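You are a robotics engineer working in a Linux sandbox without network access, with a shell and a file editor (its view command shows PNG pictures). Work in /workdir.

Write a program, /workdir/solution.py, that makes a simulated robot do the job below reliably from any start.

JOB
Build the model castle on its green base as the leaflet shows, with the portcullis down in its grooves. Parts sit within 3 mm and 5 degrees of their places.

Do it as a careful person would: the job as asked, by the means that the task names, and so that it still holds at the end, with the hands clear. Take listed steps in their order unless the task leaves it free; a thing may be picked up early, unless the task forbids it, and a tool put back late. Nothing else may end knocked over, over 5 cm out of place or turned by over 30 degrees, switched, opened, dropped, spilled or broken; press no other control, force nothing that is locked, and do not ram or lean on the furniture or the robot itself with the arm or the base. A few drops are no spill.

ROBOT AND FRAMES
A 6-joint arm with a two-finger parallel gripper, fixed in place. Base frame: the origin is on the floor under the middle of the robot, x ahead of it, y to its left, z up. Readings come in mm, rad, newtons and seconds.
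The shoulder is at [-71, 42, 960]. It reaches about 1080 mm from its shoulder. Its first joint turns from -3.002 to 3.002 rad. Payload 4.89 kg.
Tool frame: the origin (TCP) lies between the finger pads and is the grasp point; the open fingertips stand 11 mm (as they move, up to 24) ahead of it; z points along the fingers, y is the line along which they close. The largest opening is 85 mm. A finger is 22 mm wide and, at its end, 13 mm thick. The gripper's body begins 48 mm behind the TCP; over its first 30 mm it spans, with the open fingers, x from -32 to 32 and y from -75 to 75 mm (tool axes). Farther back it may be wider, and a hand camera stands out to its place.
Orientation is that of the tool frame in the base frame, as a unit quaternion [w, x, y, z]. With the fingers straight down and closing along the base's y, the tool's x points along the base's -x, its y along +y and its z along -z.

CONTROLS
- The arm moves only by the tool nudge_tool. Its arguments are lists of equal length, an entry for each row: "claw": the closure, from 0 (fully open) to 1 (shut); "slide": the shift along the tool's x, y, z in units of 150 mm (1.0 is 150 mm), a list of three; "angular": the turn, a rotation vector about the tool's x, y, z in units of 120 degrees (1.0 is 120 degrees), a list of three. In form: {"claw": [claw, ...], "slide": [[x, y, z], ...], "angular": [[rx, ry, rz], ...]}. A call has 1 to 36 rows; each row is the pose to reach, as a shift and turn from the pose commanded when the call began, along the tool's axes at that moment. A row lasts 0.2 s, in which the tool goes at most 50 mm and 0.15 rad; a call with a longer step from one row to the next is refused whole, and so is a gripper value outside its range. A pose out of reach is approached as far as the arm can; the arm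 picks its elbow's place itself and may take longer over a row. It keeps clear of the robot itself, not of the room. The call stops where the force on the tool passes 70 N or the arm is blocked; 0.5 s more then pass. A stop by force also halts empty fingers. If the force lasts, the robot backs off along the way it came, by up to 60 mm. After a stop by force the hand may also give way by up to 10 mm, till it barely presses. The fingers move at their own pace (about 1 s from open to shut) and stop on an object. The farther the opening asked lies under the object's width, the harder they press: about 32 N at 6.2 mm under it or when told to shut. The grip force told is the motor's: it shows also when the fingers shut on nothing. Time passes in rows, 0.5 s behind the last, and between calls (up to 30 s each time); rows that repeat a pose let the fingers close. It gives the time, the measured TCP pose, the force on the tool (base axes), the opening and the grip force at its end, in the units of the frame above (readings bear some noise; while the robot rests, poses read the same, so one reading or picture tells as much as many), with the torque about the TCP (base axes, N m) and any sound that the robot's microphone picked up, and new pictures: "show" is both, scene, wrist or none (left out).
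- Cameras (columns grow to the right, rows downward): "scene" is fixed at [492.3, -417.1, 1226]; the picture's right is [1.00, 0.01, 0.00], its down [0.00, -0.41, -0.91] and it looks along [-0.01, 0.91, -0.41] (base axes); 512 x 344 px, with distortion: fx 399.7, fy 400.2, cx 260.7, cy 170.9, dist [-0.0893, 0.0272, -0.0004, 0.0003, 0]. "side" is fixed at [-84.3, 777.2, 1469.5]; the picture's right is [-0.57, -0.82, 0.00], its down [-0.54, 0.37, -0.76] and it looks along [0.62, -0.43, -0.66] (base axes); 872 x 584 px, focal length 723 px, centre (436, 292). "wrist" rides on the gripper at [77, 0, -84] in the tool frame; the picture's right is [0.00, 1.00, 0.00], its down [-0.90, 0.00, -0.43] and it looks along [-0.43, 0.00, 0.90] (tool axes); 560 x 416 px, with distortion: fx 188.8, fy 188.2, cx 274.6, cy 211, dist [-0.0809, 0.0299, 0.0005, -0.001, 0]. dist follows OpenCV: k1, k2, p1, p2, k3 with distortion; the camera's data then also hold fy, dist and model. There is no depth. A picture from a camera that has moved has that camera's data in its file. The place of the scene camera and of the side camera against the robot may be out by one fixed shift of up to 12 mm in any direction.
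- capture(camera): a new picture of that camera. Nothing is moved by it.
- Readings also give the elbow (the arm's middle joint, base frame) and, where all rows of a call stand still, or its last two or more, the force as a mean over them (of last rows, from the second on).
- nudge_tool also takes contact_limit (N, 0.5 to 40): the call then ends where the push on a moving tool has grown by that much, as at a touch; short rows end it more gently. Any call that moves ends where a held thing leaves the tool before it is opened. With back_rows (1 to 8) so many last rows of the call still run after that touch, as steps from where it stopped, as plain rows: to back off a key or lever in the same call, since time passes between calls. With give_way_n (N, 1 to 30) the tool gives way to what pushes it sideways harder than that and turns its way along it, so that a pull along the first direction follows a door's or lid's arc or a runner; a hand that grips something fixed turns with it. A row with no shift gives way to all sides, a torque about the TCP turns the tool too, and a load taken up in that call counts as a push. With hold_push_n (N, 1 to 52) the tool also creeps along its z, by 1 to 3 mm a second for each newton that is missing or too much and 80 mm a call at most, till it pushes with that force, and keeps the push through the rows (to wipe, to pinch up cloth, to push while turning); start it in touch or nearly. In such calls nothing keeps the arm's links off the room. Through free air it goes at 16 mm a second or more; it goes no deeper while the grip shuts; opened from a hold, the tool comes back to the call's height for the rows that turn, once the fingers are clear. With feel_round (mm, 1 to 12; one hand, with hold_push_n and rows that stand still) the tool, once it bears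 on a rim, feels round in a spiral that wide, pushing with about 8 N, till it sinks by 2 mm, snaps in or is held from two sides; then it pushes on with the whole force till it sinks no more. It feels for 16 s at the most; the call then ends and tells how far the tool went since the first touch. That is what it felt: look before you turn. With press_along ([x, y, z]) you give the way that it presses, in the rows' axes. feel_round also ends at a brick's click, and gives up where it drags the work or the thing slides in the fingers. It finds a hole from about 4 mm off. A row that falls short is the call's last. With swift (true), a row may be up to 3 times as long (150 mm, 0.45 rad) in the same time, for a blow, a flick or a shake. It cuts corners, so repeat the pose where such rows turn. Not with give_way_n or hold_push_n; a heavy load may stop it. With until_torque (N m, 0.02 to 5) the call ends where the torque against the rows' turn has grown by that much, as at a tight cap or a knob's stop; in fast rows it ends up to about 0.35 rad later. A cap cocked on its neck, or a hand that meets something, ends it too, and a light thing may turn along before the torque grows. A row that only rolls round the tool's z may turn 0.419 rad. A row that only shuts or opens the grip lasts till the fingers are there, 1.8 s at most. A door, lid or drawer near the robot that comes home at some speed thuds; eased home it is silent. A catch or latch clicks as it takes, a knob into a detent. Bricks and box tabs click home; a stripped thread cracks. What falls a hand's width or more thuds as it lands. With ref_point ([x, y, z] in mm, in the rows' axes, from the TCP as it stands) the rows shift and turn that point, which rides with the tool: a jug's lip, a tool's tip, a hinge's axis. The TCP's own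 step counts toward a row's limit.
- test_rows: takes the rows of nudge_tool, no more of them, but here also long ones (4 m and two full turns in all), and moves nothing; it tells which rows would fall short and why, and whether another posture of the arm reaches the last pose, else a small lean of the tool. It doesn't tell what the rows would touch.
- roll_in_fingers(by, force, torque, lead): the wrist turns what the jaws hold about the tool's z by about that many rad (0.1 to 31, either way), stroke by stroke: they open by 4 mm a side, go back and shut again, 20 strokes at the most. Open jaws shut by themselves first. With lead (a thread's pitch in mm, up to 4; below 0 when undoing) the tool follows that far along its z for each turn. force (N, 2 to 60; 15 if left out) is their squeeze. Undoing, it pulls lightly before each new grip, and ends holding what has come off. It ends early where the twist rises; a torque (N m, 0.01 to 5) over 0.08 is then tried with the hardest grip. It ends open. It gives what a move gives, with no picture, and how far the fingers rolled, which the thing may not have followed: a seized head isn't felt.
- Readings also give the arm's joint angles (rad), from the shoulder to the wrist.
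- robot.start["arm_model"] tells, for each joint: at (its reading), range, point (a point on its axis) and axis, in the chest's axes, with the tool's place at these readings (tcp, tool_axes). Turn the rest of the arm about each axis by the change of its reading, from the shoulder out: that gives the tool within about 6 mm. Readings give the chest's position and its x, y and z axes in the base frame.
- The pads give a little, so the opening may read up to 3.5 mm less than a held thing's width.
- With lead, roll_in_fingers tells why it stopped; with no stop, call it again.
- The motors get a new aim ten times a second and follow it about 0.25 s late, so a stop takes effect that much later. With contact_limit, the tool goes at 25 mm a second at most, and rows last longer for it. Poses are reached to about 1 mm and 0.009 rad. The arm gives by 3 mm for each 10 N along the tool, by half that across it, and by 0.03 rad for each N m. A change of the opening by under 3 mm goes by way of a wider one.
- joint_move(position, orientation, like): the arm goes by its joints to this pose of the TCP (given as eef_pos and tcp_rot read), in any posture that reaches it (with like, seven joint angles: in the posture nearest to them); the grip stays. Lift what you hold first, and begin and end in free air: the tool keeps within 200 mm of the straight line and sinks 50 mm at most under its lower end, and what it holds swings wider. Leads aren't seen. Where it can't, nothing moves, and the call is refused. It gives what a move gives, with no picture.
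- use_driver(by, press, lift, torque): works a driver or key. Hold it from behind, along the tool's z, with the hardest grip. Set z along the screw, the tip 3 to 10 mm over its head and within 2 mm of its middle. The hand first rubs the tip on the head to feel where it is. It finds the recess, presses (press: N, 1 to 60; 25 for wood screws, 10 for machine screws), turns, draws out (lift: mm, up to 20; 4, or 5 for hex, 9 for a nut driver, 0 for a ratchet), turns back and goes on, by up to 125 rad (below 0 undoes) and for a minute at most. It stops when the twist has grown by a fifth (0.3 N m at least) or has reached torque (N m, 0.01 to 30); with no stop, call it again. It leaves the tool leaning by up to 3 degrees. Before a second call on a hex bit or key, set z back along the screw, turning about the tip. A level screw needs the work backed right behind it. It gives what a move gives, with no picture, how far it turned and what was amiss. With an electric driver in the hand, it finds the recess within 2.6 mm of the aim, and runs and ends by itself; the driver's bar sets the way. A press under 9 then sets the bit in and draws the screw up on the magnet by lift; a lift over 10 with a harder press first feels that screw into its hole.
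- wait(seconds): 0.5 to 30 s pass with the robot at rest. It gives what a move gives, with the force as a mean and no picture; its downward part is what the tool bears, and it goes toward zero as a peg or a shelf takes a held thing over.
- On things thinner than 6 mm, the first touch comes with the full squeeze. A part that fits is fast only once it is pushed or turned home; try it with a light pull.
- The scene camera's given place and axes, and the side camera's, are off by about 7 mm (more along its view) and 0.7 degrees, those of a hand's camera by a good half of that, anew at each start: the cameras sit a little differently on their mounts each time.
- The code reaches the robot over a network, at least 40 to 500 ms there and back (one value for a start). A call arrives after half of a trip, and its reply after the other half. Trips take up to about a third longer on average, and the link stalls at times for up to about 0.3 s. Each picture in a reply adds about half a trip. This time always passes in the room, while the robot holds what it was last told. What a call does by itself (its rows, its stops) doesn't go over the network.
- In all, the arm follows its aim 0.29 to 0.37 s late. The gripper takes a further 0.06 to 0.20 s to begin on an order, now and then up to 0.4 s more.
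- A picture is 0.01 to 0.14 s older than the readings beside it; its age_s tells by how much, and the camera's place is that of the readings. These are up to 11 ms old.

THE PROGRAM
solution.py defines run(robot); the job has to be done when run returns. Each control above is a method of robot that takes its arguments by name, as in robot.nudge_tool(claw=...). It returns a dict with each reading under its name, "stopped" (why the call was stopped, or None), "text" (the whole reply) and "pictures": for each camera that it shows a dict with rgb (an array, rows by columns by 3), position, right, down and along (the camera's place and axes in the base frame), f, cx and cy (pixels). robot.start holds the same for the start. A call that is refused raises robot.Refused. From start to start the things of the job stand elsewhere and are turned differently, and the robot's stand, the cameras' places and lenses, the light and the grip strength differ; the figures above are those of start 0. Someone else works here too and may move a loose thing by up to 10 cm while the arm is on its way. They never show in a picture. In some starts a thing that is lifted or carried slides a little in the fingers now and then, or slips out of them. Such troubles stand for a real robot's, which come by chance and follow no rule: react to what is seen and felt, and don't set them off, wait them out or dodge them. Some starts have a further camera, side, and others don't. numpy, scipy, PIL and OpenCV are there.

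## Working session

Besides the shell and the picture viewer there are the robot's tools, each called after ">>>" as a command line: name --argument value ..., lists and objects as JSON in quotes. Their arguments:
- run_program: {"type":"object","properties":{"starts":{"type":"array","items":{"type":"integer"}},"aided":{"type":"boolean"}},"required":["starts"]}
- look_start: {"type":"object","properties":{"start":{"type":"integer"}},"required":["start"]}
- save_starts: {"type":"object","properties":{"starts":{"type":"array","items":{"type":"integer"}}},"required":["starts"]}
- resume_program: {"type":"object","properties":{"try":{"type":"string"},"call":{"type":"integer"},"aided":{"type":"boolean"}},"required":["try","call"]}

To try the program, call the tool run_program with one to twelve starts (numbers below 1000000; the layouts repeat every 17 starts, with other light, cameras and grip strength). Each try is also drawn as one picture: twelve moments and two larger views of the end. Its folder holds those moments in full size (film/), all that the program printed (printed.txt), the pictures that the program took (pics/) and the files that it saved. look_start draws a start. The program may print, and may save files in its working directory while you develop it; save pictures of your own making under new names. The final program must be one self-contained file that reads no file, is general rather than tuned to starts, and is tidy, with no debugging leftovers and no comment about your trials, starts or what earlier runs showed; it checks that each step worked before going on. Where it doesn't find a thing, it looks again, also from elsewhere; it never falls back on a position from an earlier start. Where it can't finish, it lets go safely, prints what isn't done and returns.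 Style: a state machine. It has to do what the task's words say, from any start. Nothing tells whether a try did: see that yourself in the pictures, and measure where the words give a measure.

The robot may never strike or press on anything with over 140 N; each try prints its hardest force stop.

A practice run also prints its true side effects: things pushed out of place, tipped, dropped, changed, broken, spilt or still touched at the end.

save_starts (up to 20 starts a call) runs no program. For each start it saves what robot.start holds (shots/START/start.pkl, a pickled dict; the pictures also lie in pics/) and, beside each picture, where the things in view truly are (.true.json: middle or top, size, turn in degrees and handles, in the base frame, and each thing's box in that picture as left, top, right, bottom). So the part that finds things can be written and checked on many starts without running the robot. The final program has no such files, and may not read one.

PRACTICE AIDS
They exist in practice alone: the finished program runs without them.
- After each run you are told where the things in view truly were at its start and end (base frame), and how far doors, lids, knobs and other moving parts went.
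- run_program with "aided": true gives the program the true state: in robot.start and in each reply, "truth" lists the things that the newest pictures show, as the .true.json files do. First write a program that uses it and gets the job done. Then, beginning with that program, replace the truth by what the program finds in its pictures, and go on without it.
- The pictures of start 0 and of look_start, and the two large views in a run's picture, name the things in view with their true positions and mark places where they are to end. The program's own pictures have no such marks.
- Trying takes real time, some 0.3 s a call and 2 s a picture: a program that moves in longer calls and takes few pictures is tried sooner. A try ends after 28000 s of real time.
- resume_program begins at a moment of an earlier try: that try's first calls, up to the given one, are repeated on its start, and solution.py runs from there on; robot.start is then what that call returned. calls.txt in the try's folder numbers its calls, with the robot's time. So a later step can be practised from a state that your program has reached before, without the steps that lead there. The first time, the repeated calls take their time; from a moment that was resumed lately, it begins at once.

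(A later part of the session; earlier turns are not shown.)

View /workdir/v/a.png

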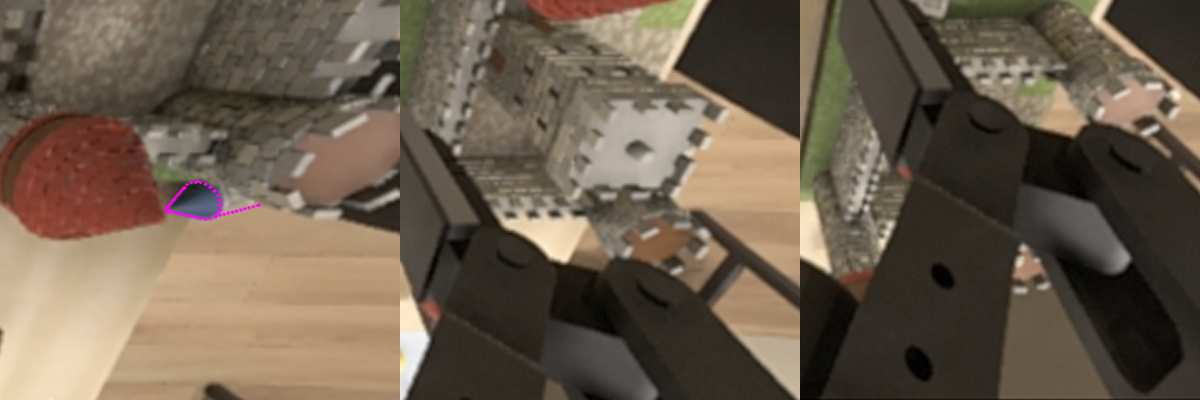

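>>> run_program --starts '[100,101,102,103,104,105,106,107,108,109,110,111]'

```text
start 100: the program ran to its end; ended at 1385 s after 595 calls; force stops 0; side effects: none; picture: runs/018_start100/film.png
truly, at the start (base frame, mm): castle base middle [414.0, 428.0, 752.0], turned -45.0 degrees; tall tower drum middle [367.0, 775.0, 768.0], turned 125.0 degrees; tall tower drum middle [326.0, 602.0, 768.0], turned -48.0 degrees; tall tower drum middle [523.0, 313.0, 768.0], turned -148.0 degrees; tall tower drum middle [685.0, 366.0, 768.0], turned 163.0 degrees; short tower drum middle [294.0, 849.0, 757.0], turned -40.0 degrees; red cone roof middle [399.0, 644.0, 761.0], turned 149.0 degrees; round battlement middle [194.0, 569.0, 749.0], turned -138.0 degrees; short castle wall middle [249.0, 635.0, 761.0], turned 29.0 degrees; gate pier middle [223.0, 512.0, 767.0], turned 28.0 degrees; short tower drum middle [620.0, 417.0, 757.0], turned -88.0 degrees; red cone roof middle [588.0, 355.0, 761.0], turned -138.0 degrees; round battlement middle [533.0, 183.0, 749.0], turned 21.0 degrees; short castle wall middle [617.0, 257.0, 761.0], turned 26.0 degrees; gate pier middle [829.0, 469.0, 767.0], turned 105.0 degrees; long castle wall middle [670.0, 475.0, 761.0], turned -56.0 degrees
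truly, at the end (base frame, mm): castle base middle [414.0, 428.0, 752.0], turned -45.0 degrees; tall tower drum middle [396.0, 531.0, 786.0], turned 111.0 degrees; tall tower drum middle [517.0, 410.0, 786.0], turned -76.0 degrees; tall tower drum middle [311.0, 446.0, 786.0], turned -117.0 degrees; tall tower drum middle [431.0, 325.0, 786.0], turned -151.0 degrees; short tower drum middle [516.0, 410.0, 825.0], turned -70.0 degrees; red cone roof middle [396.0, 530.0, 857.0], turned 150.0 degrees; round battlement middle [431.0, 326.0, 817.0], turned 180.0 degrees; short castle wall middle [473.0, 368.0, 779.0], turned 45.0 degrees; gate pier middle [343.0, 414.0, 785.0], turned 135.0 degrees; short tower drum middle [395.0, 530.0, 825.0], turned -77.0 degrees; red cone roof middle [517.0, 411.0, 857.0], turned -121.0 degrees; round battlement middle [311.0, 446.0, 817.0], turned 136.0 degrees; short castle wall middle [353.0, 488.0, 779.0], turned 45.0 degrees; gate pier middle [400.0, 357.0, 785.0], turned -45.0 degrees; long castle wall middle [456.0, 470.0, 779.0], turned -45.0 degrees
The castle is built.

start 101: the program ran to its end; ended at 1305 s after 572 calls; force stops 0; side effects: none; picture: runs/018_start101/film.png
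truly, at the start (base frame, mm): castle base middle [473.0, 493.0, 752.0], turned -47.0 degrees; tall tower drum middle [250.0, 616.0, 768.0], turned 53.0 degrees; tall tower drum middle [403.0, 796.0, 768.0], turned 114.0 degrees; tall tower drum middle [738.0, 563.0, 768.0], turned 14.0 degrees; tall tower drum middle [849.0, 491.0, 768.0], turned -63.0 degrees; short tower drum middle [536.0, 792.0, 757.0], turned -150.0 degrees; red cone roof middle [407.0, 664.0, 761.0], turned 147.0 degrees; round battlement middle [468.0, 731.0, 749.0], turned -115.0 degrees; short castle wall middle [370.0, 708.0, 761.0], turned -146.0 degrees; gate pier middle [314.0, 576.0, 767.0], turned 148.0 degrees; short tower drum middle [781.0, 394.0, 757.0], turned 9.0 degrees; red cone roof middle [702.0, 426.0, 761.0], turned 83.0 degrees; round battlement middle [593.0, 249.0, 749.0], turned -13.0 degrees; short castle wall middle [676.0, 313.0, 761.0], turned 33.0 degrees; gate pier middle [549.0, 330.0, 767.0], turned 68.0 degrees; long castle wall middle [594.0, 695.0, 761.0], turned 117.0 degrees
truly, at the end (base frame, mm): castle base middle [473.0, 493.0, 752.0], turned -47.0 degrees; tall tower drum middle [372.0, 515.0, 786.0], turned -11.0 degrees; tall tower drum middle [459.0, 596.0, 786.0], turned 98.0 degrees; tall tower drum middle [575.0, 472.0, 786.0], turned -17.0 degrees; tall tower drum middle [487.0, 390.0, 786.0], turned -19.0 degrees; short tower drum middle [575.0, 472.0, 825.0], turned -179.0 degrees; red cone roof middle [574.0, 473.0, 857.0], turned 88.0 degrees; round battlement middle [372.0, 515.0, 817.0], turned -47.0 degrees; short castle wall middle [531.0, 432.0, 779.0], turned -137.0 degrees; gate pier middle [457.0, 423.0, 785.0], turned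 -47.0 degrees; short tower drum middle [459.0, 596.0, 825.0], turned 39.0 degrees; red cone roof middle [459.0, 596.0, 857.0], turned 99.0 degrees; round battlement middle [487.0, 390.0, 817.0], turned -92.0 degrees; short castle wall middle [415.0, 555.0, 779.0], turned 43.0 degrees; gate pier middle [402.0, 482.0, 785.0], turned 133.0 degrees; long castle wall middle [518.0, 534.0, 779.0], turned -47.0 degrees
The castle is built.

start 102: the program ran to its end; ended at 1187 s after 560 calls; force stops 0; side effects: none; picture: runs/018_start102/film.png
truly, at the start (base frame, mm): castle base middle [484.0, 357.0, 752.0], turned -45.0 degrees; tall tower drum middle [426.0, 617.0, 768.0], turned 33.0 degrees; tall tower drum middle [485.0, 646.0, 768.0], turned 38.0 degrees; tall tower drum middle [748.0, 377.0, 768.0], turned -28.0 degrees; tall tower drum middle [864.0, 380.0, 768.0], turned -141.0 degrees; short tower drum middle [393.0, 702.0, 757.0], turned 90.0 degrees; red cone roof middle [427.0, 527.0, 761.0], turned 54.0 degrees; round battlement middle [258.0, 478.0, 749.0], turned 45.0 degrees; short castle wall middle [361.0, 564.0, 761.0], turned -163.0 degrees; gate pier middle [510.0, 573.0, 767.0], turned 31.0 degrees; short tower drum middle [740.0, 274.0, 757.0], turned -39.0 degrees; red cone roof middle [681.0, 330.0, 761.0], turned -146.0 degrees; round battlement middle [565.0, 198.0, 749.0], turned -162.0 degrees; short castle wall middle [693.0, 190.0, 761.0], turned 54.0 degrees; gate pier middle [662.0, 240.0, 767.0], turned -34.0 degrees; long castle wall middle [600.0, 588.0, 761.0], turned 138.0 degrees
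truly, at the end (base frame, mm): castle base middle [484.0, 357.0, 752.0], turned -45.0 degrees; tall tower drum middle [382.0, 375.0, 786.0], turned 18.0 degrees; tall tower drum middle [467.0, 460.0, 786.0], turned 23.0 degrees; tall tower drum middle [587.0, 340.0, 786.0], turned -29.0 degrees; tall tower drum middle [502.0, 255.0, 786.0], turned -125.0 degrees; short tower drum middle [587.0, 340.0, 825.0], turned 48.0 degrees; red cone roof middle [468.0, 461.0, 857.0], turned 101.0 degrees; round battlement middle [502.0, 255.0, 817.0], turned 0.0 degrees; short castle wall middle [425.0, 417.0, 779.0], turned -135.0 degrees; gate pier middle [414.0, 343.0, 785.0], turned 135.0 degrees; short tower drum middle [467.0, 460.0, 825.0], turned -22.0 degrees; red cone roof middle [587.0, 340.0, 857.0], turned -88.0 degrees; round battlement middle [382.0, 375.0, 817.0], turned -180.0 degrees; short castle wall middle [544.0, 297.0, 779.0], turned 44.0 degrees; gate pier middle [470.0, 286.0, 785.0], turned -45.0 degrees; long castle wall middle [527.0, 400.0, 779.0], turned 135.0 degrees
The castle is built.

start 103: the program ran to its end; ended at 1294 s after 546 calls; force stops 0; side effects: none; picture: runs/018_start103/film.png
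truly, at the start (base frame, mm): castle base middle [478.0, 424.0, 752.0], turned -45.0 degrees; tall tower drum middle [364.0, 682.0, 768.0], turned -68.0 degrees; tall tower drum middle [429.0, 605.0, 768.0], turned 176.0 degrees; tall tower drum middle [605.0, 321.0, 768.0], turned 144.0 degrees; tall tower drum middle [553.0, 266.0, 768.0], turned 173.0 degrees; short tower drum middle [466.0, 682.0, 757.0], turned 21.0 degrees; red cone roof middle [300.0, 495.0, 761.0], turned 107.0 degrees; round battlement middle [265.0, 586.0, 749.0], turned -99.0 degrees; short castle wall middle [334.0, 825.0, 761.0], turned 130.0 degrees; gate pier middle [509.0, 799.0, 767.0], turned -115.0 degrees; short tower drum middle [758.0, 385.0, 757.0], turned 38.0 degrees; red cone roof middle [714.0, 513.0, 761.0], turned -44.0 degrees; round battlement middle [599.0, 185.0, 749.0], turned -54.0 degrees; short castle wall middle [677.0, 257.0, 761.0], turned 36.0 degrees; gate pier middle [693.0, 418.0, 767.0], turned 43.0 degrees; long castle wall middle [588.0, 678.0, 761.0], turned -53.0 degrees
truly, at the end (base frame, mm): castle base middle [478.0, 424.0, 752.0], turned -45.0 degrees; tall tower drum middle [496.0, 322.0, 786.0], turned -127.0 degrees; tall tower drum middle [375.0, 443.0, 786.0], turned 162.0 degrees; tall tower drum middle [581.0, 406.0, 786.0], turned 159.0 degrees; tall tower drum middle [461.0, 527.0, 786.0], turned -157.0 degrees; short tower drum middle [461.0, 526.0, 825.0], turned 21.0 degrees; red cone roof middle [581.0, 406.0, 857.0], turned 121.0 degrees; round battlement middle [496.0, 322.0, 817.0], turned -136.0 degrees; short castle wall middle [538.0, 364.0, 779.0], turned 45.0 degrees; gate pier middle [464.0, 354.0, 785.0], turned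 -45.0 degrees; short tower drum middle [581.0, 406.0, 825.0], turned 51.0 degrees; red cone roof middle [461.0, 527.0, 857.0], turned -31.0 degrees; round battlement middle [375.0, 443.0, 817.0], turned -90.0 degrees; short castle wall middle [418.0, 485.0, 779.0], turned 45.0 degrees; gate pier middle [407.0, 411.0, 785.0], turned 136.0 degrees; long castle wall middle [521.0, 467.0, 779.0], turned -45.0 degrees
The castle is built.

start 104: the program ran to its end; ended at 1633 s after 739 calls; force stops 0; side effects: none; picture: runs/018_start104/film.png
truly, at the start (base frame, mm): castle base middle [514.0, 302.0, 752.0], turned -44.0 degrees; tall tower drum middle [451.0, 638.0, 768.0], turned 44.0 degrees; tall tower drum middle [591.0, 582.0, 768.0], turned -123.0 degrees; tall tower drum middle [799.0, 382.0, 768.0], turned -91.0 degrees; tall tower drum middle [847.0, 288.0, 768.0], turned 31.0 degrees; short tower drum middle [357.0, 380.0, 757.0], turned -142.0 degrees; red cone roof middle [505.0, 593.0, 761.0], turned 141.0 degrees; round battlement middle [278.0, 453.0, 749.0], turned -167.0 degrees; short castle wall middle [339.0, 522.0, 761.0], turned -129.0 degrees; gate pier middle [543.0, 694.0, 767.0], turned -170.0 degrees; short tower drum middle [639.0, 421.0, 757.0], turned 70.0 degrees; red cone roof middle [792.0, 225.0, 761.0], turned -121.0 degrees; round battlement middle [629.0, 168.0, 749.0], turned 84.0 degrees; short castle wall middle [654.0, 93.0, 761.0], turned 56.0 degrees; gate pier middle [961.0, 400.0, 767.0], turned 50.0 degrees; long castle wall middle [731.0, 476.0, 761.0], turned 129.0 degrees
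truly, at the end (base frame, mm): castle base middle [514.0, 302.0, 752.0], turned -44.0 degrees; tall tower drum middle [494.0, 404.0, 786.0], turned 23.0 degrees; tall tower drum middle [411.0, 318.0, 786.0], turned -136.0 degrees; tall tower drum middle [533.0, 200.0, 786.0], turned -76.0 degrees; tall tower drum middle [617.0, 287.0, 786.0], turned 28.0 degrees; short tower drum middle [617.0, 287.0, 825.0], turned -126.0 degrees; red cone roof middle [494.0, 405.0, 857.0], turned 136.0 degrees; round battlement middle [533.0, 201.0, 817.0], turned 1.0 degrees; short castle wall middle [575.0, 244.0, 779.0], turned -134.0 degrees; gate pier middle [443.0, 287.0, 785.0], turned 136.0 degrees; short tower drum middle [494.0, 404.0, 825.0], turned 70.0 degrees; red cone roof middle [617.0, 287.0, 857.0], turned -119.0 degrees; round battlement middle [411.0, 318.0, 817.0], turned 46.0 degrees; short castle wall middle [452.0, 361.0, 779.0], turned 46.0 degrees; gate pier middle [501.0, 232.0, 785.0], turned -44.0 degrees; long castle wall middle [555.0, 345.0, 779.0], turned -44.0 degrees
The castle is built.

start 105: the program ran to its end; ended at 1291 s after 455 calls; force stops 0; side effects: none; picture: runs/018_start105/film.png
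truly, at the start (base frame, mm): castle base middle [441.0, 452.0, 752.0], turned -48.0 degrees; tall tower drum middle [359.0, 828.0, 768.0], turned -52.0 degrees; tall tower drum middle [434.0, 693.0, 768.0], turned 119.0 degrees; tall tower drum middle [668.0, 513.0, 768.0], turned -63.0 degrees; tall tower drum middle [742.0, 485.0, 768.0], turned -47.0 degrees; short tower drum middle [371.0, 629.0, 757.0], turned 160.0 degrees; red cone roof middle [449.0, 804.0, 761.0], turned 131.0 degrees; round battlement middle [198.0, 595.0, 749.0], turned -16.0 degrees; short castle wall middle [263.0, 685.0, 761.0], turned -141.0 degrees; gate pier middle [282.0, 532.0, 767.0], turned 111.0 degrees; short tower drum middle [774.0, 430.0, 757.0], turned -51.0 degrees; red cone roof middle [574.0, 548.0, 761.0], turned 50.0 degrees; round battlement middle [636.0, 365.0, 749.0], turned -114.0 degrees; short castle wall middle [600.0, 260.0, 761.0], turned -94.0 degrees; gate pier middle [559.0, 334.0, 767.0], turned 135.0 degrees; long castle wall middle [511.0, 640.0, 761.0], turned -166.0 degrees
truly, at the end (base frame, mm): castle base middle [439.0, 451.0, 752.0], turned -49.0 degrees; tall tower drum middle [541.0, 427.0, 786.0], turned -76.0 degrees; tall tower drum middle [428.0, 554.0, 786.0], turned 104.0 degrees; tall tower drum middle [338.0, 475.0, 786.0], turned -79.0 degrees; tall tower drum middle [451.0, 347.0, 786.0], turned -1.0 degrees; short tower drum middle [371.0, 629.0, 757.0], turned 160.0 degrees; red cone roof middle [449.0, 804.0, 761.0], turned 131.0 degrees; round battlement middle [198.0, 595.0, 749.0], turned -16.0 degrees; short castle wall middle [263.0, 685.0, 761.0], turned -141.0 degrees; gate pier middle [282.0, 532.0, 767.0],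 turned 111.0 degrees; short tower drum middle [774.0, 430.0, 757.0], turned -51.0 degrees; red cone roof middle [574.0, 548.0, 761.0], turned 50.0 degrees; round battlement middle [636.0, 365.0, 749.0], turned -114.0 degrees; short castle wall middle [600.0, 260.0, 761.0], turned -94.0 degrees; gate pier middle [559.0, 334.0, 767.0], turned 135.0 degrees; long castle wall middle [491.0, 498.0, 779.0], turned 132.0 degrees
Stopped, since I could not find a missing part. Not built in: long wall, short wall, short wall, gate pier, gate pier, portcullis, lintel, battlement, battlement, short drum, short drum, cone roof, cone roof, keep roof, turret

start 106: the program ran to its end; ended at 1404 s after 635 calls; force stops 0; side effects: none; picture: runs/018_start106/film.png
truly, at the start (base frame, mm): castle base middle [536.0, 361.0, 752.0], turned -46.0 degrees; tall tower drum middle [416.0, 696.0, 768.0], turned -53.0 degrees; tall tower drum middle [571.0, 517.0, 768.0], turned -133.0 degrees; tall tower drum middle [776.0, 447.0, 768.0], turned 118.0 degrees; tall tower drum middle [838.0, 348.0, 768.0], turned 144.0 degrees; short tower drum middle [306.0, 569.0, 757.0], turned -44.0 degrees; red cone roof middle [471.0, 577.0, 761.0], turned 169.0 degrees; round battlement middle [340.0, 474.0, 749.0], turned -127.0 degrees; short castle wall middle [505.0, 656.0, 761.0], turned 129.0 degrees; gate pier middle [401.0, 762.0, 767.0], turned 74.0 degrees; short tower drum middle [785.0, 317.0, 757.0], turned -45.0 degrees; red cone roof middle [730.0, 391.0, 761.0], turned -35.0 degrees; round battlement middle [615.0, 169.0, 749.0], turned 128.0 degrees; short castle wall middle [741.0, 204.0, 761.0], turned -139.0 degrees; gate pier middle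 [712.0, 298.0, 767.0], turned -9.0 degrees; long castle wall middle [615.0, 629.0, 761.0], turned 139.0 degrees
truly, at the end (base frame, mm): castle base middle [536.0, 361.0, 752.0], turned -46.0 degrees; tall tower drum middle [552.0, 258.0, 786.0], turned -174.0 degrees; tall tower drum middle [434.0, 380.0, 786.0], turned -133.0 degrees; tall tower drum middle [639.0, 341.0, 786.0], turned 104.0 degrees; tall tower drum middle [520.0, 464.0, 786.0], turned 175.0 degrees; short tower drum middle [638.0, 342.0, 825.0], turned 0.0 degrees; red cone roof middle [521.0, 463.0, 857.0], turned 151.0 degrees; round battlement middle [434.0, 380.0, 817.0], turned 135.0 degrees; short castle wall middle [595.0, 300.0, 779.0], turned -136.0 degrees; gate pier middle [465.0, 348.0, 785.0], turned 134.0 degrees; short tower drum middle [520.0, 463.0, 825.0], turned -31.0 degrees; red cone roof middle [638.0, 342.0, 857.0], turned -20.0 degrees; round battlement middle [552.0, 257.0, 817.0], turned 89.0 degrees; short castle wall middle [477.0, 422.0, 779.0], turned -136.0 degrees; gate pier middle [521.0, 290.0, 785.0], turned -46.0 degrees; long castle wall middle [579.0, 402.0, 779.0], turned 134.0 degrees
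The castle is built.

start 107: the program ran to its end; ended at 1229 s after 522 calls; force stops 0; side effects: none; picture: runs/018_start107/film.png
truly, at the start (base frame, mm): castle base middle [414.0, 428.0, 752.0], turned -45.0 degrees; tall tower drum middle [332.0, 623.0, 768.0], turned -169.0 degrees; tall tower drum middle [451.0, 596.0, 768.0], turned -146.0 degrees; tall tower drum middle [677.0, 461.0, 768.0], turned 155.0 degrees; tall tower drum middle [727.0, 376.0, 768.0], turned -40.0 degrees; short tower drum middle [336.0, 832.0, 757.0], turned -31.0 degrees; red cone roof middle [163.0, 568.0, 761.0], turned -39.0 degrees; round battlement middle [224.0, 501.0, 749.0], turned 81.0 degrees; short castle wall middle [234.0, 613.0, 761.0], turned -15.0 degrees; gate pier middle [329.0, 719.0, 767.0], turned -165.0 degrees; short tower drum middle [794.0, 443.0, 757.0], turned -101.0 degrees; red cone roof middle [460.0, 244.0, 761.0], turned 61.0 degrees; round battlement middle [528.0, 198.0, 749.0], turned -15.0 degrees; short castle wall middle [650.0, 365.0, 761.0], turned 111.0 degrees; gate pier middle [574.0, 286.0, 767.0], turned 21.0 degrees; long castle wall middle [537.0, 657.0, 761.0], turned 123.0 degrees
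truly, at the end (base frame, mm): castle base middle [414.0, 428.0, 752.0], turned -45.0 degrees; tall tower drum middle [431.0, 325.0, 786.0], turned 173.0 degrees; tall tower drum middle [396.0, 531.0, 786.0], turned -146.0 degrees; tall tower drum middle [311.0, 446.0, 786.0], turned 170.0 degrees; tall tower drum middle [516.0, 410.0, 786.0], turned -26.0 degrees; short tower drum middle [516.0, 410.0, 825.0], turned -16.0 degrees; red cone roof middle [516.0, 410.0, 857.0], turned 18.0 degrees; round battlement middle [311.0, 446.0, 817.0], turned 180.0 degrees; short castle wall middle [353.0, 488.0, 779.0], turned 45.0 degrees; gate pier middle [400.0, 357.0, 785.0], turned -45.0 degrees; short tower drum middle [396.0, 531.0, 825.0], turned -116.0 degrees; red cone roof middle [397.0, 530.0, 857.0], turned 121.0 degrees; round battlement middle [431.0, 325.0, 817.0], turned -45.0 degrees; short castle wall middle [474.0, 368.0, 779.0], turned -135.0 degrees; gate pier middle [343.0, 414.0, 785.0], turned 135.0 degrees; long castle wall middle [456.0, 470.0, 779.0], turned -45.0 degrees
The castle is built.

start 108: the program ran to its end; ended at 1363 s after 552 calls; force stops 0; side effects: none; picture: runs/018_start108/film.png
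truly, at the start (base frame, mm): castle base middle [430.0, 388.0, 752.0], turned -39.0 degrees; tall tower drum middle [444.0, 696.0, 768.0], turned -91.0 degrees; tall tower drum middle [345.0, 691.0, 768.0], turned -137.0 degrees; tall tower drum middle [829.0, 394.0, 768.0], turned -49.0 degrees; tall tower drum middle [752.0, 431.0, 768.0], turned 142.0 degrees; short tower drum middle [408.0, 781.0, 757.0], turned -145.0 degrees; red cone roof middle [394.0, 632.0, 761.0], turned -43.0 degrees; round battlement middle [259.0, 470.0, 749.0], turned 174.0 degrees; short castle wall middle [278.0, 585.0, 761.0], turned -136.0 degrees; gate pier middle [632.0, 552.0, 767.0], turned 125.0 degrees; short tower drum middle [627.0, 296.0, 757.0], turned 130.0 degrees; red cone roof middle [704.0, 333.0, 761.0], turned -176.0 degrees; round battlement middle [568.0, 159.0, 749.0], turned 169.0 degrees; short castle wall middle [605.0, 246.0, 761.0], turned 142.0 degrees; gate pier middle [525.0, 233.0, 767.0], turned 34.0 degrees; long castle wall middle [525.0, 615.0, 761.0], turned -37.0 degrees
truly, at the end (base frame, mm): castle base middle [430.0, 388.0, 752.0], turned -39.0 degrees; tall tower drum middle [326.0, 396.0, 786.0], turned -137.0 degrees; tall tower drum middle [402.0, 488.0, 786.0], turned -136.0 degrees; tall tower drum middle [457.0, 288.0, 786.0], turned -94.0 degrees; tall tower drum middle [534.0, 380.0, 786.0], turned 111.0 degrees; short tower drum middle [402.0, 488.0, 825.0], turned -160.0 degrees; red cone roof middle [403.0, 488.0, 857.0], turned -57.0 degrees; round battlement middle [326.0, 396.0, 817.0], turned 95.0 degrees; short castle wall middle [364.0, 442.0, 779.0], turned -129.0 degrees; gate pier middle [423.0, 316.0, 785.0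], turned -40.0 degrees; short tower drum middle [534.0, 380.0, 825.0], turned 127.0 degrees; red cone roof middle [534.0, 380.0, 857.0], turned -174.0 degrees; round battlement middle [458.0, 288.0, 817.0], turned 139.0 degrees; short castle wall middle [495.0, 334.0, 779.0], turned -129.0 degrees; gate pier middle [361.0, 367.0, 785.0], turned 141.0 degrees; long castle wall middle [468.0, 435.0, 779.0], turned -39.0 degrees
The castle is built.

start 109: the program ran to its end; ended at 1263 s after 584 calls; force stops 0; side effects: none; picture: runs/018_start109/film.png
truly, at the start (base frame, mm): castle base middle [590.0, 392.0, 752.0], turned -45.0 degrees; tall tower drum middle [640.0, 674.0, 768.0], turned 35.0 degrees; tall tower drum middle [462.0, 621.0, 768.0], turned -171.0 degrees; tall tower drum middle [870.0, 461.0, 768.0], turned -171.0 degrees; tall tower drum middle [929.0, 389.0, 768.0], turned -5.0 degrees; short tower drum middle [507.0, 760.0, 757.0], turned 102.0 degrees; red cone roof middle [575.0, 617.0, 761.0], turned -173.0 degrees; round battlement middle [416.0, 461.0, 749.0], turned -36.0 degrees; short castle wall middle [413.0, 582.0, 761.0], turned 146.0 degrees; gate pier middle [499.0, 556.0, 767.0], turned -178.0 degrees; short tower drum middle [874.0, 341.0, 757.0], turned -39.0 degrees; red cone roof middle [810.0, 364.0, 761.0], turned -45.0 degrees; round battlement middle [747.0, 183.0, 749.0], turned -25.0 degrees; short castle wall middle [823.0, 244.0, 761.0], turned -7.0 degrees; gate pier middle [760.0, 338.0, 767.0], turned -25.0 degrees; long castle wall middle [771.0, 546.0, 761.0], turned 153.0 degrees
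truly, at the end (base frame, mm): castle base middle [590.0, 392.0, 752.0], turned -45.0 degrees; tall tower drum middle [693.0, 375.0, 786.0], turned 21.0 degrees; tall tower drum middle [573.0, 495.0, 786.0], turned -170.0 degrees; tall tower drum middle [488.0, 410.0, 786.0], turned -174.0 degrees; tall tower drum middle [608.0, 290.0, 786.0], turned -3.0 degrees; short tower drum middle [693.0, 375.0, 825.0], turned 71.0 degrees; red cone roof middle [573.0, 495.0, 857.0], turned 179.0 degrees; round battlement middle [608.0, 290.0, 817.0], turned -91.0 degrees; short castle wall middle [650.0, 332.0, 779.0], turned -135.0 degrees; gate pier middle [519.0, 378.0, 785.0], turned 135.0 degrees; short tower drum middle [573.0, 495.0, 825.0], turned -23.0 degrees; red cone roof middle [692.0, 375.0, 857.0], turned -90.0 degrees; round battlement middle [488.0, 410.0, 817.0], turned -90.0 degrees; short castle wall middle [530.0, 453.0, 779.0], turned 45.0 degrees; gate pier middle [576.0, 322.0, 785.0], turned -45.0 degrees; long castle wall middle [633.0, 435.0, 779.0], turned 135.0 degrees
The castle is built.

start 110: the program ran to its end; ended at 1400 s after 635 calls; force stops 0; side effects: none; picture: runs/018_start110/film.png
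truly, at the start (base frame, mm): castle base middle [554.0, 425.0, 752.0], turned -50.0 degrees; tall tower drum middle [494.0, 691.0, 768.0], turned 132.0 degrees; tall tower drum middle [532.0, 743.0, 768.0], turned -161.0 degrees; tall tower drum middle [802.0, 498.0, 768.0], turned 129.0 degrees; tall tower drum middle [890.0, 437.0, 768.0], turned 58.0 degrees; short tower drum middle [429.0, 847.0, 757.0], turned 128.0 degrees; red cone roof middle [590.0, 706.0, 761.0], turned -144.0 degrees; round battlement middle [370.0, 592.0, 749.0], turned 34.0 degrees; short castle wall middle [399.0, 652.0, 761.0], turned -39.0 degrees; gate pier middle [364.0, 514.0, 767.0], turned 43.0 degrees; short tower drum middle [831.0, 325.0, 757.0], turned -127.0 degrees; red cone roof middle [743.0, 362.0, 761.0], turned -138.0 degrees; round battlement middle [718.0, 229.0, 749.0], turned -16.0 degrees; short castle wall middle [786.0, 287.0, 761.0], turned 125.0 degrees; gate pier middle [767.0, 553.0, 767.0], turned -172.0 degrees; long castle wall middle [689.0, 634.0, 761.0], turned -49.0 degrees
truly, at the end (base frame, mm): castle base middle [554.0, 425.0, 752.0], turned -50.0 degrees; tall tower drum middle [546.0, 529.0, 786.0], turned 118.0 degrees; tall tower drum middle [654.0, 398.0, 786.0], turned 165.0 degrees; tall tower drum middle [454.0, 452.0, 786.0], turned -170.0 degrees; tall tower drum middle [562.0, 321.0, 786.0], turned 72.0 degrees; short tower drum middle [654.0, 398.0, 825.0], turned 98.0 degrees; red cone roof middle [654.0, 398.0, 857.0], turned -153.0 degrees; round battlement middle [454.0, 452.0, 817.0], turned -50.0 degrees; short castle wall middle [500.0, 491.0, 779.0], turned -140.0 degrees; gate pier middle [534.0, 356.0, 785.0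], turned -49.0 degrees; short tower drum middle [546.0, 529.0, 825.0], turned -106.0 degrees; red cone roof middle [546.0, 529.0, 857.0], turned -125.0 degrees; round battlement middle [562.0, 321.0, 817.0], turned -142.0 degrees; short castle wall middle [608.0, 360.0, 779.0], turned -140.0 degrees; gate pier middle [482.0, 417.0, 785.0], turned 129.0 degrees; long castle wall middle [600.0, 463.0, 779.0], turned -50.0 degrees
The castle is built.

start 111: the program ran to its end; ended at 1498 s after 615 calls; force stops 0; side effects: none; picture: runs/018_start111/film.png
truly, at the start (base frame, mm): castle base middle [432.0, 396.0, 752.0], turned -42.0 degrees; tall tower drum middle [325.0, 749.0, 768.0], turned 136.0 degrees; tall tower drum middle [493.0, 687.0, 768.0], turned -12.0 degrees; tall tower drum middle [728.0, 416.0, 768.0], turned -45.0 degrees; tall tower drum middle [784.0, 358.0, 768.0], turned 106.0 degrees; short tower drum middle [361.0, 676.0, 757.0], turned 146.0 degrees; red cone roof middle [465.0, 601.0, 761.0], turned 120.0 degrees; round battlement middle [235.0, 467.0, 749.0], turned 13.0 degrees; short castle wall middle [302.0, 609.0, 761.0], turned 51.0 degrees; gate pier middle [346.0, 563.0, 767.0], turned -37.0 degrees; short tower drum middle [608.0, 270.0, 757.0], turned 95.0 degrees; red cone roof middle [689.0, 341.0, 761.0], turned 20.0 degrees; round battlement middle [575.0, 149.0, 749.0], turned 39.0 degrees; short castle wall middle [524.0, 226.0, 761.0], turned -29.0 degrees; gate pier middle [465.0, 203.0, 767.0], turned -54.0 degrees; long castle wall middle [617.0, 573.0, 761.0], turned -41.0 degrees
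truly, at the end (base frame, mm): castle base middle [432.0, 396.0, 752.0], turned -42.0 degrees; tall tower drum middle [454.0, 294.0, 786.0], turned 118.0 degrees; tall tower drum middle [536.0, 383.0, 786.0], turned -44.0 degrees; tall tower drum middle [329.0, 409.0, 786.0], turned -44.0 degrees; tall tower drum middle [410.0, 497.0, 786.0], turned 133.0 degrees; short tower drum middle [535.0, 382.0, 825.0], turned 145.0 degrees; red cone roof middle [535.0, 382.0, 857.0], turned 122.0 degrees; round battlement middle [329.0, 409.0, 817.0], turned -42.0 degrees; short castle wall middle [369.0, 453.0, 779.0], turned 47.0 degrees; gate pier middle [362.0, 378.0, 785.0], turned 136.0 degrees; short tower drum middle [410.0, 497.0, 825.0], turned 126.0 degrees; red cone roof middle [410.0, 498.0, 857.0], turned 48.0 degrees; round battlement middle [454.0, 293.0, 817.0], turned 1.0 degrees; short castle wall middle [495.0, 339.0, 779.0], turned 48.0 degrees; gate pier middle [421.0, 324.0, 785.0], turned -42.0 degrees; long castle wall middle [472.0, 440.0, 779.0], turned -42.0 degrees
The castle is built.
```

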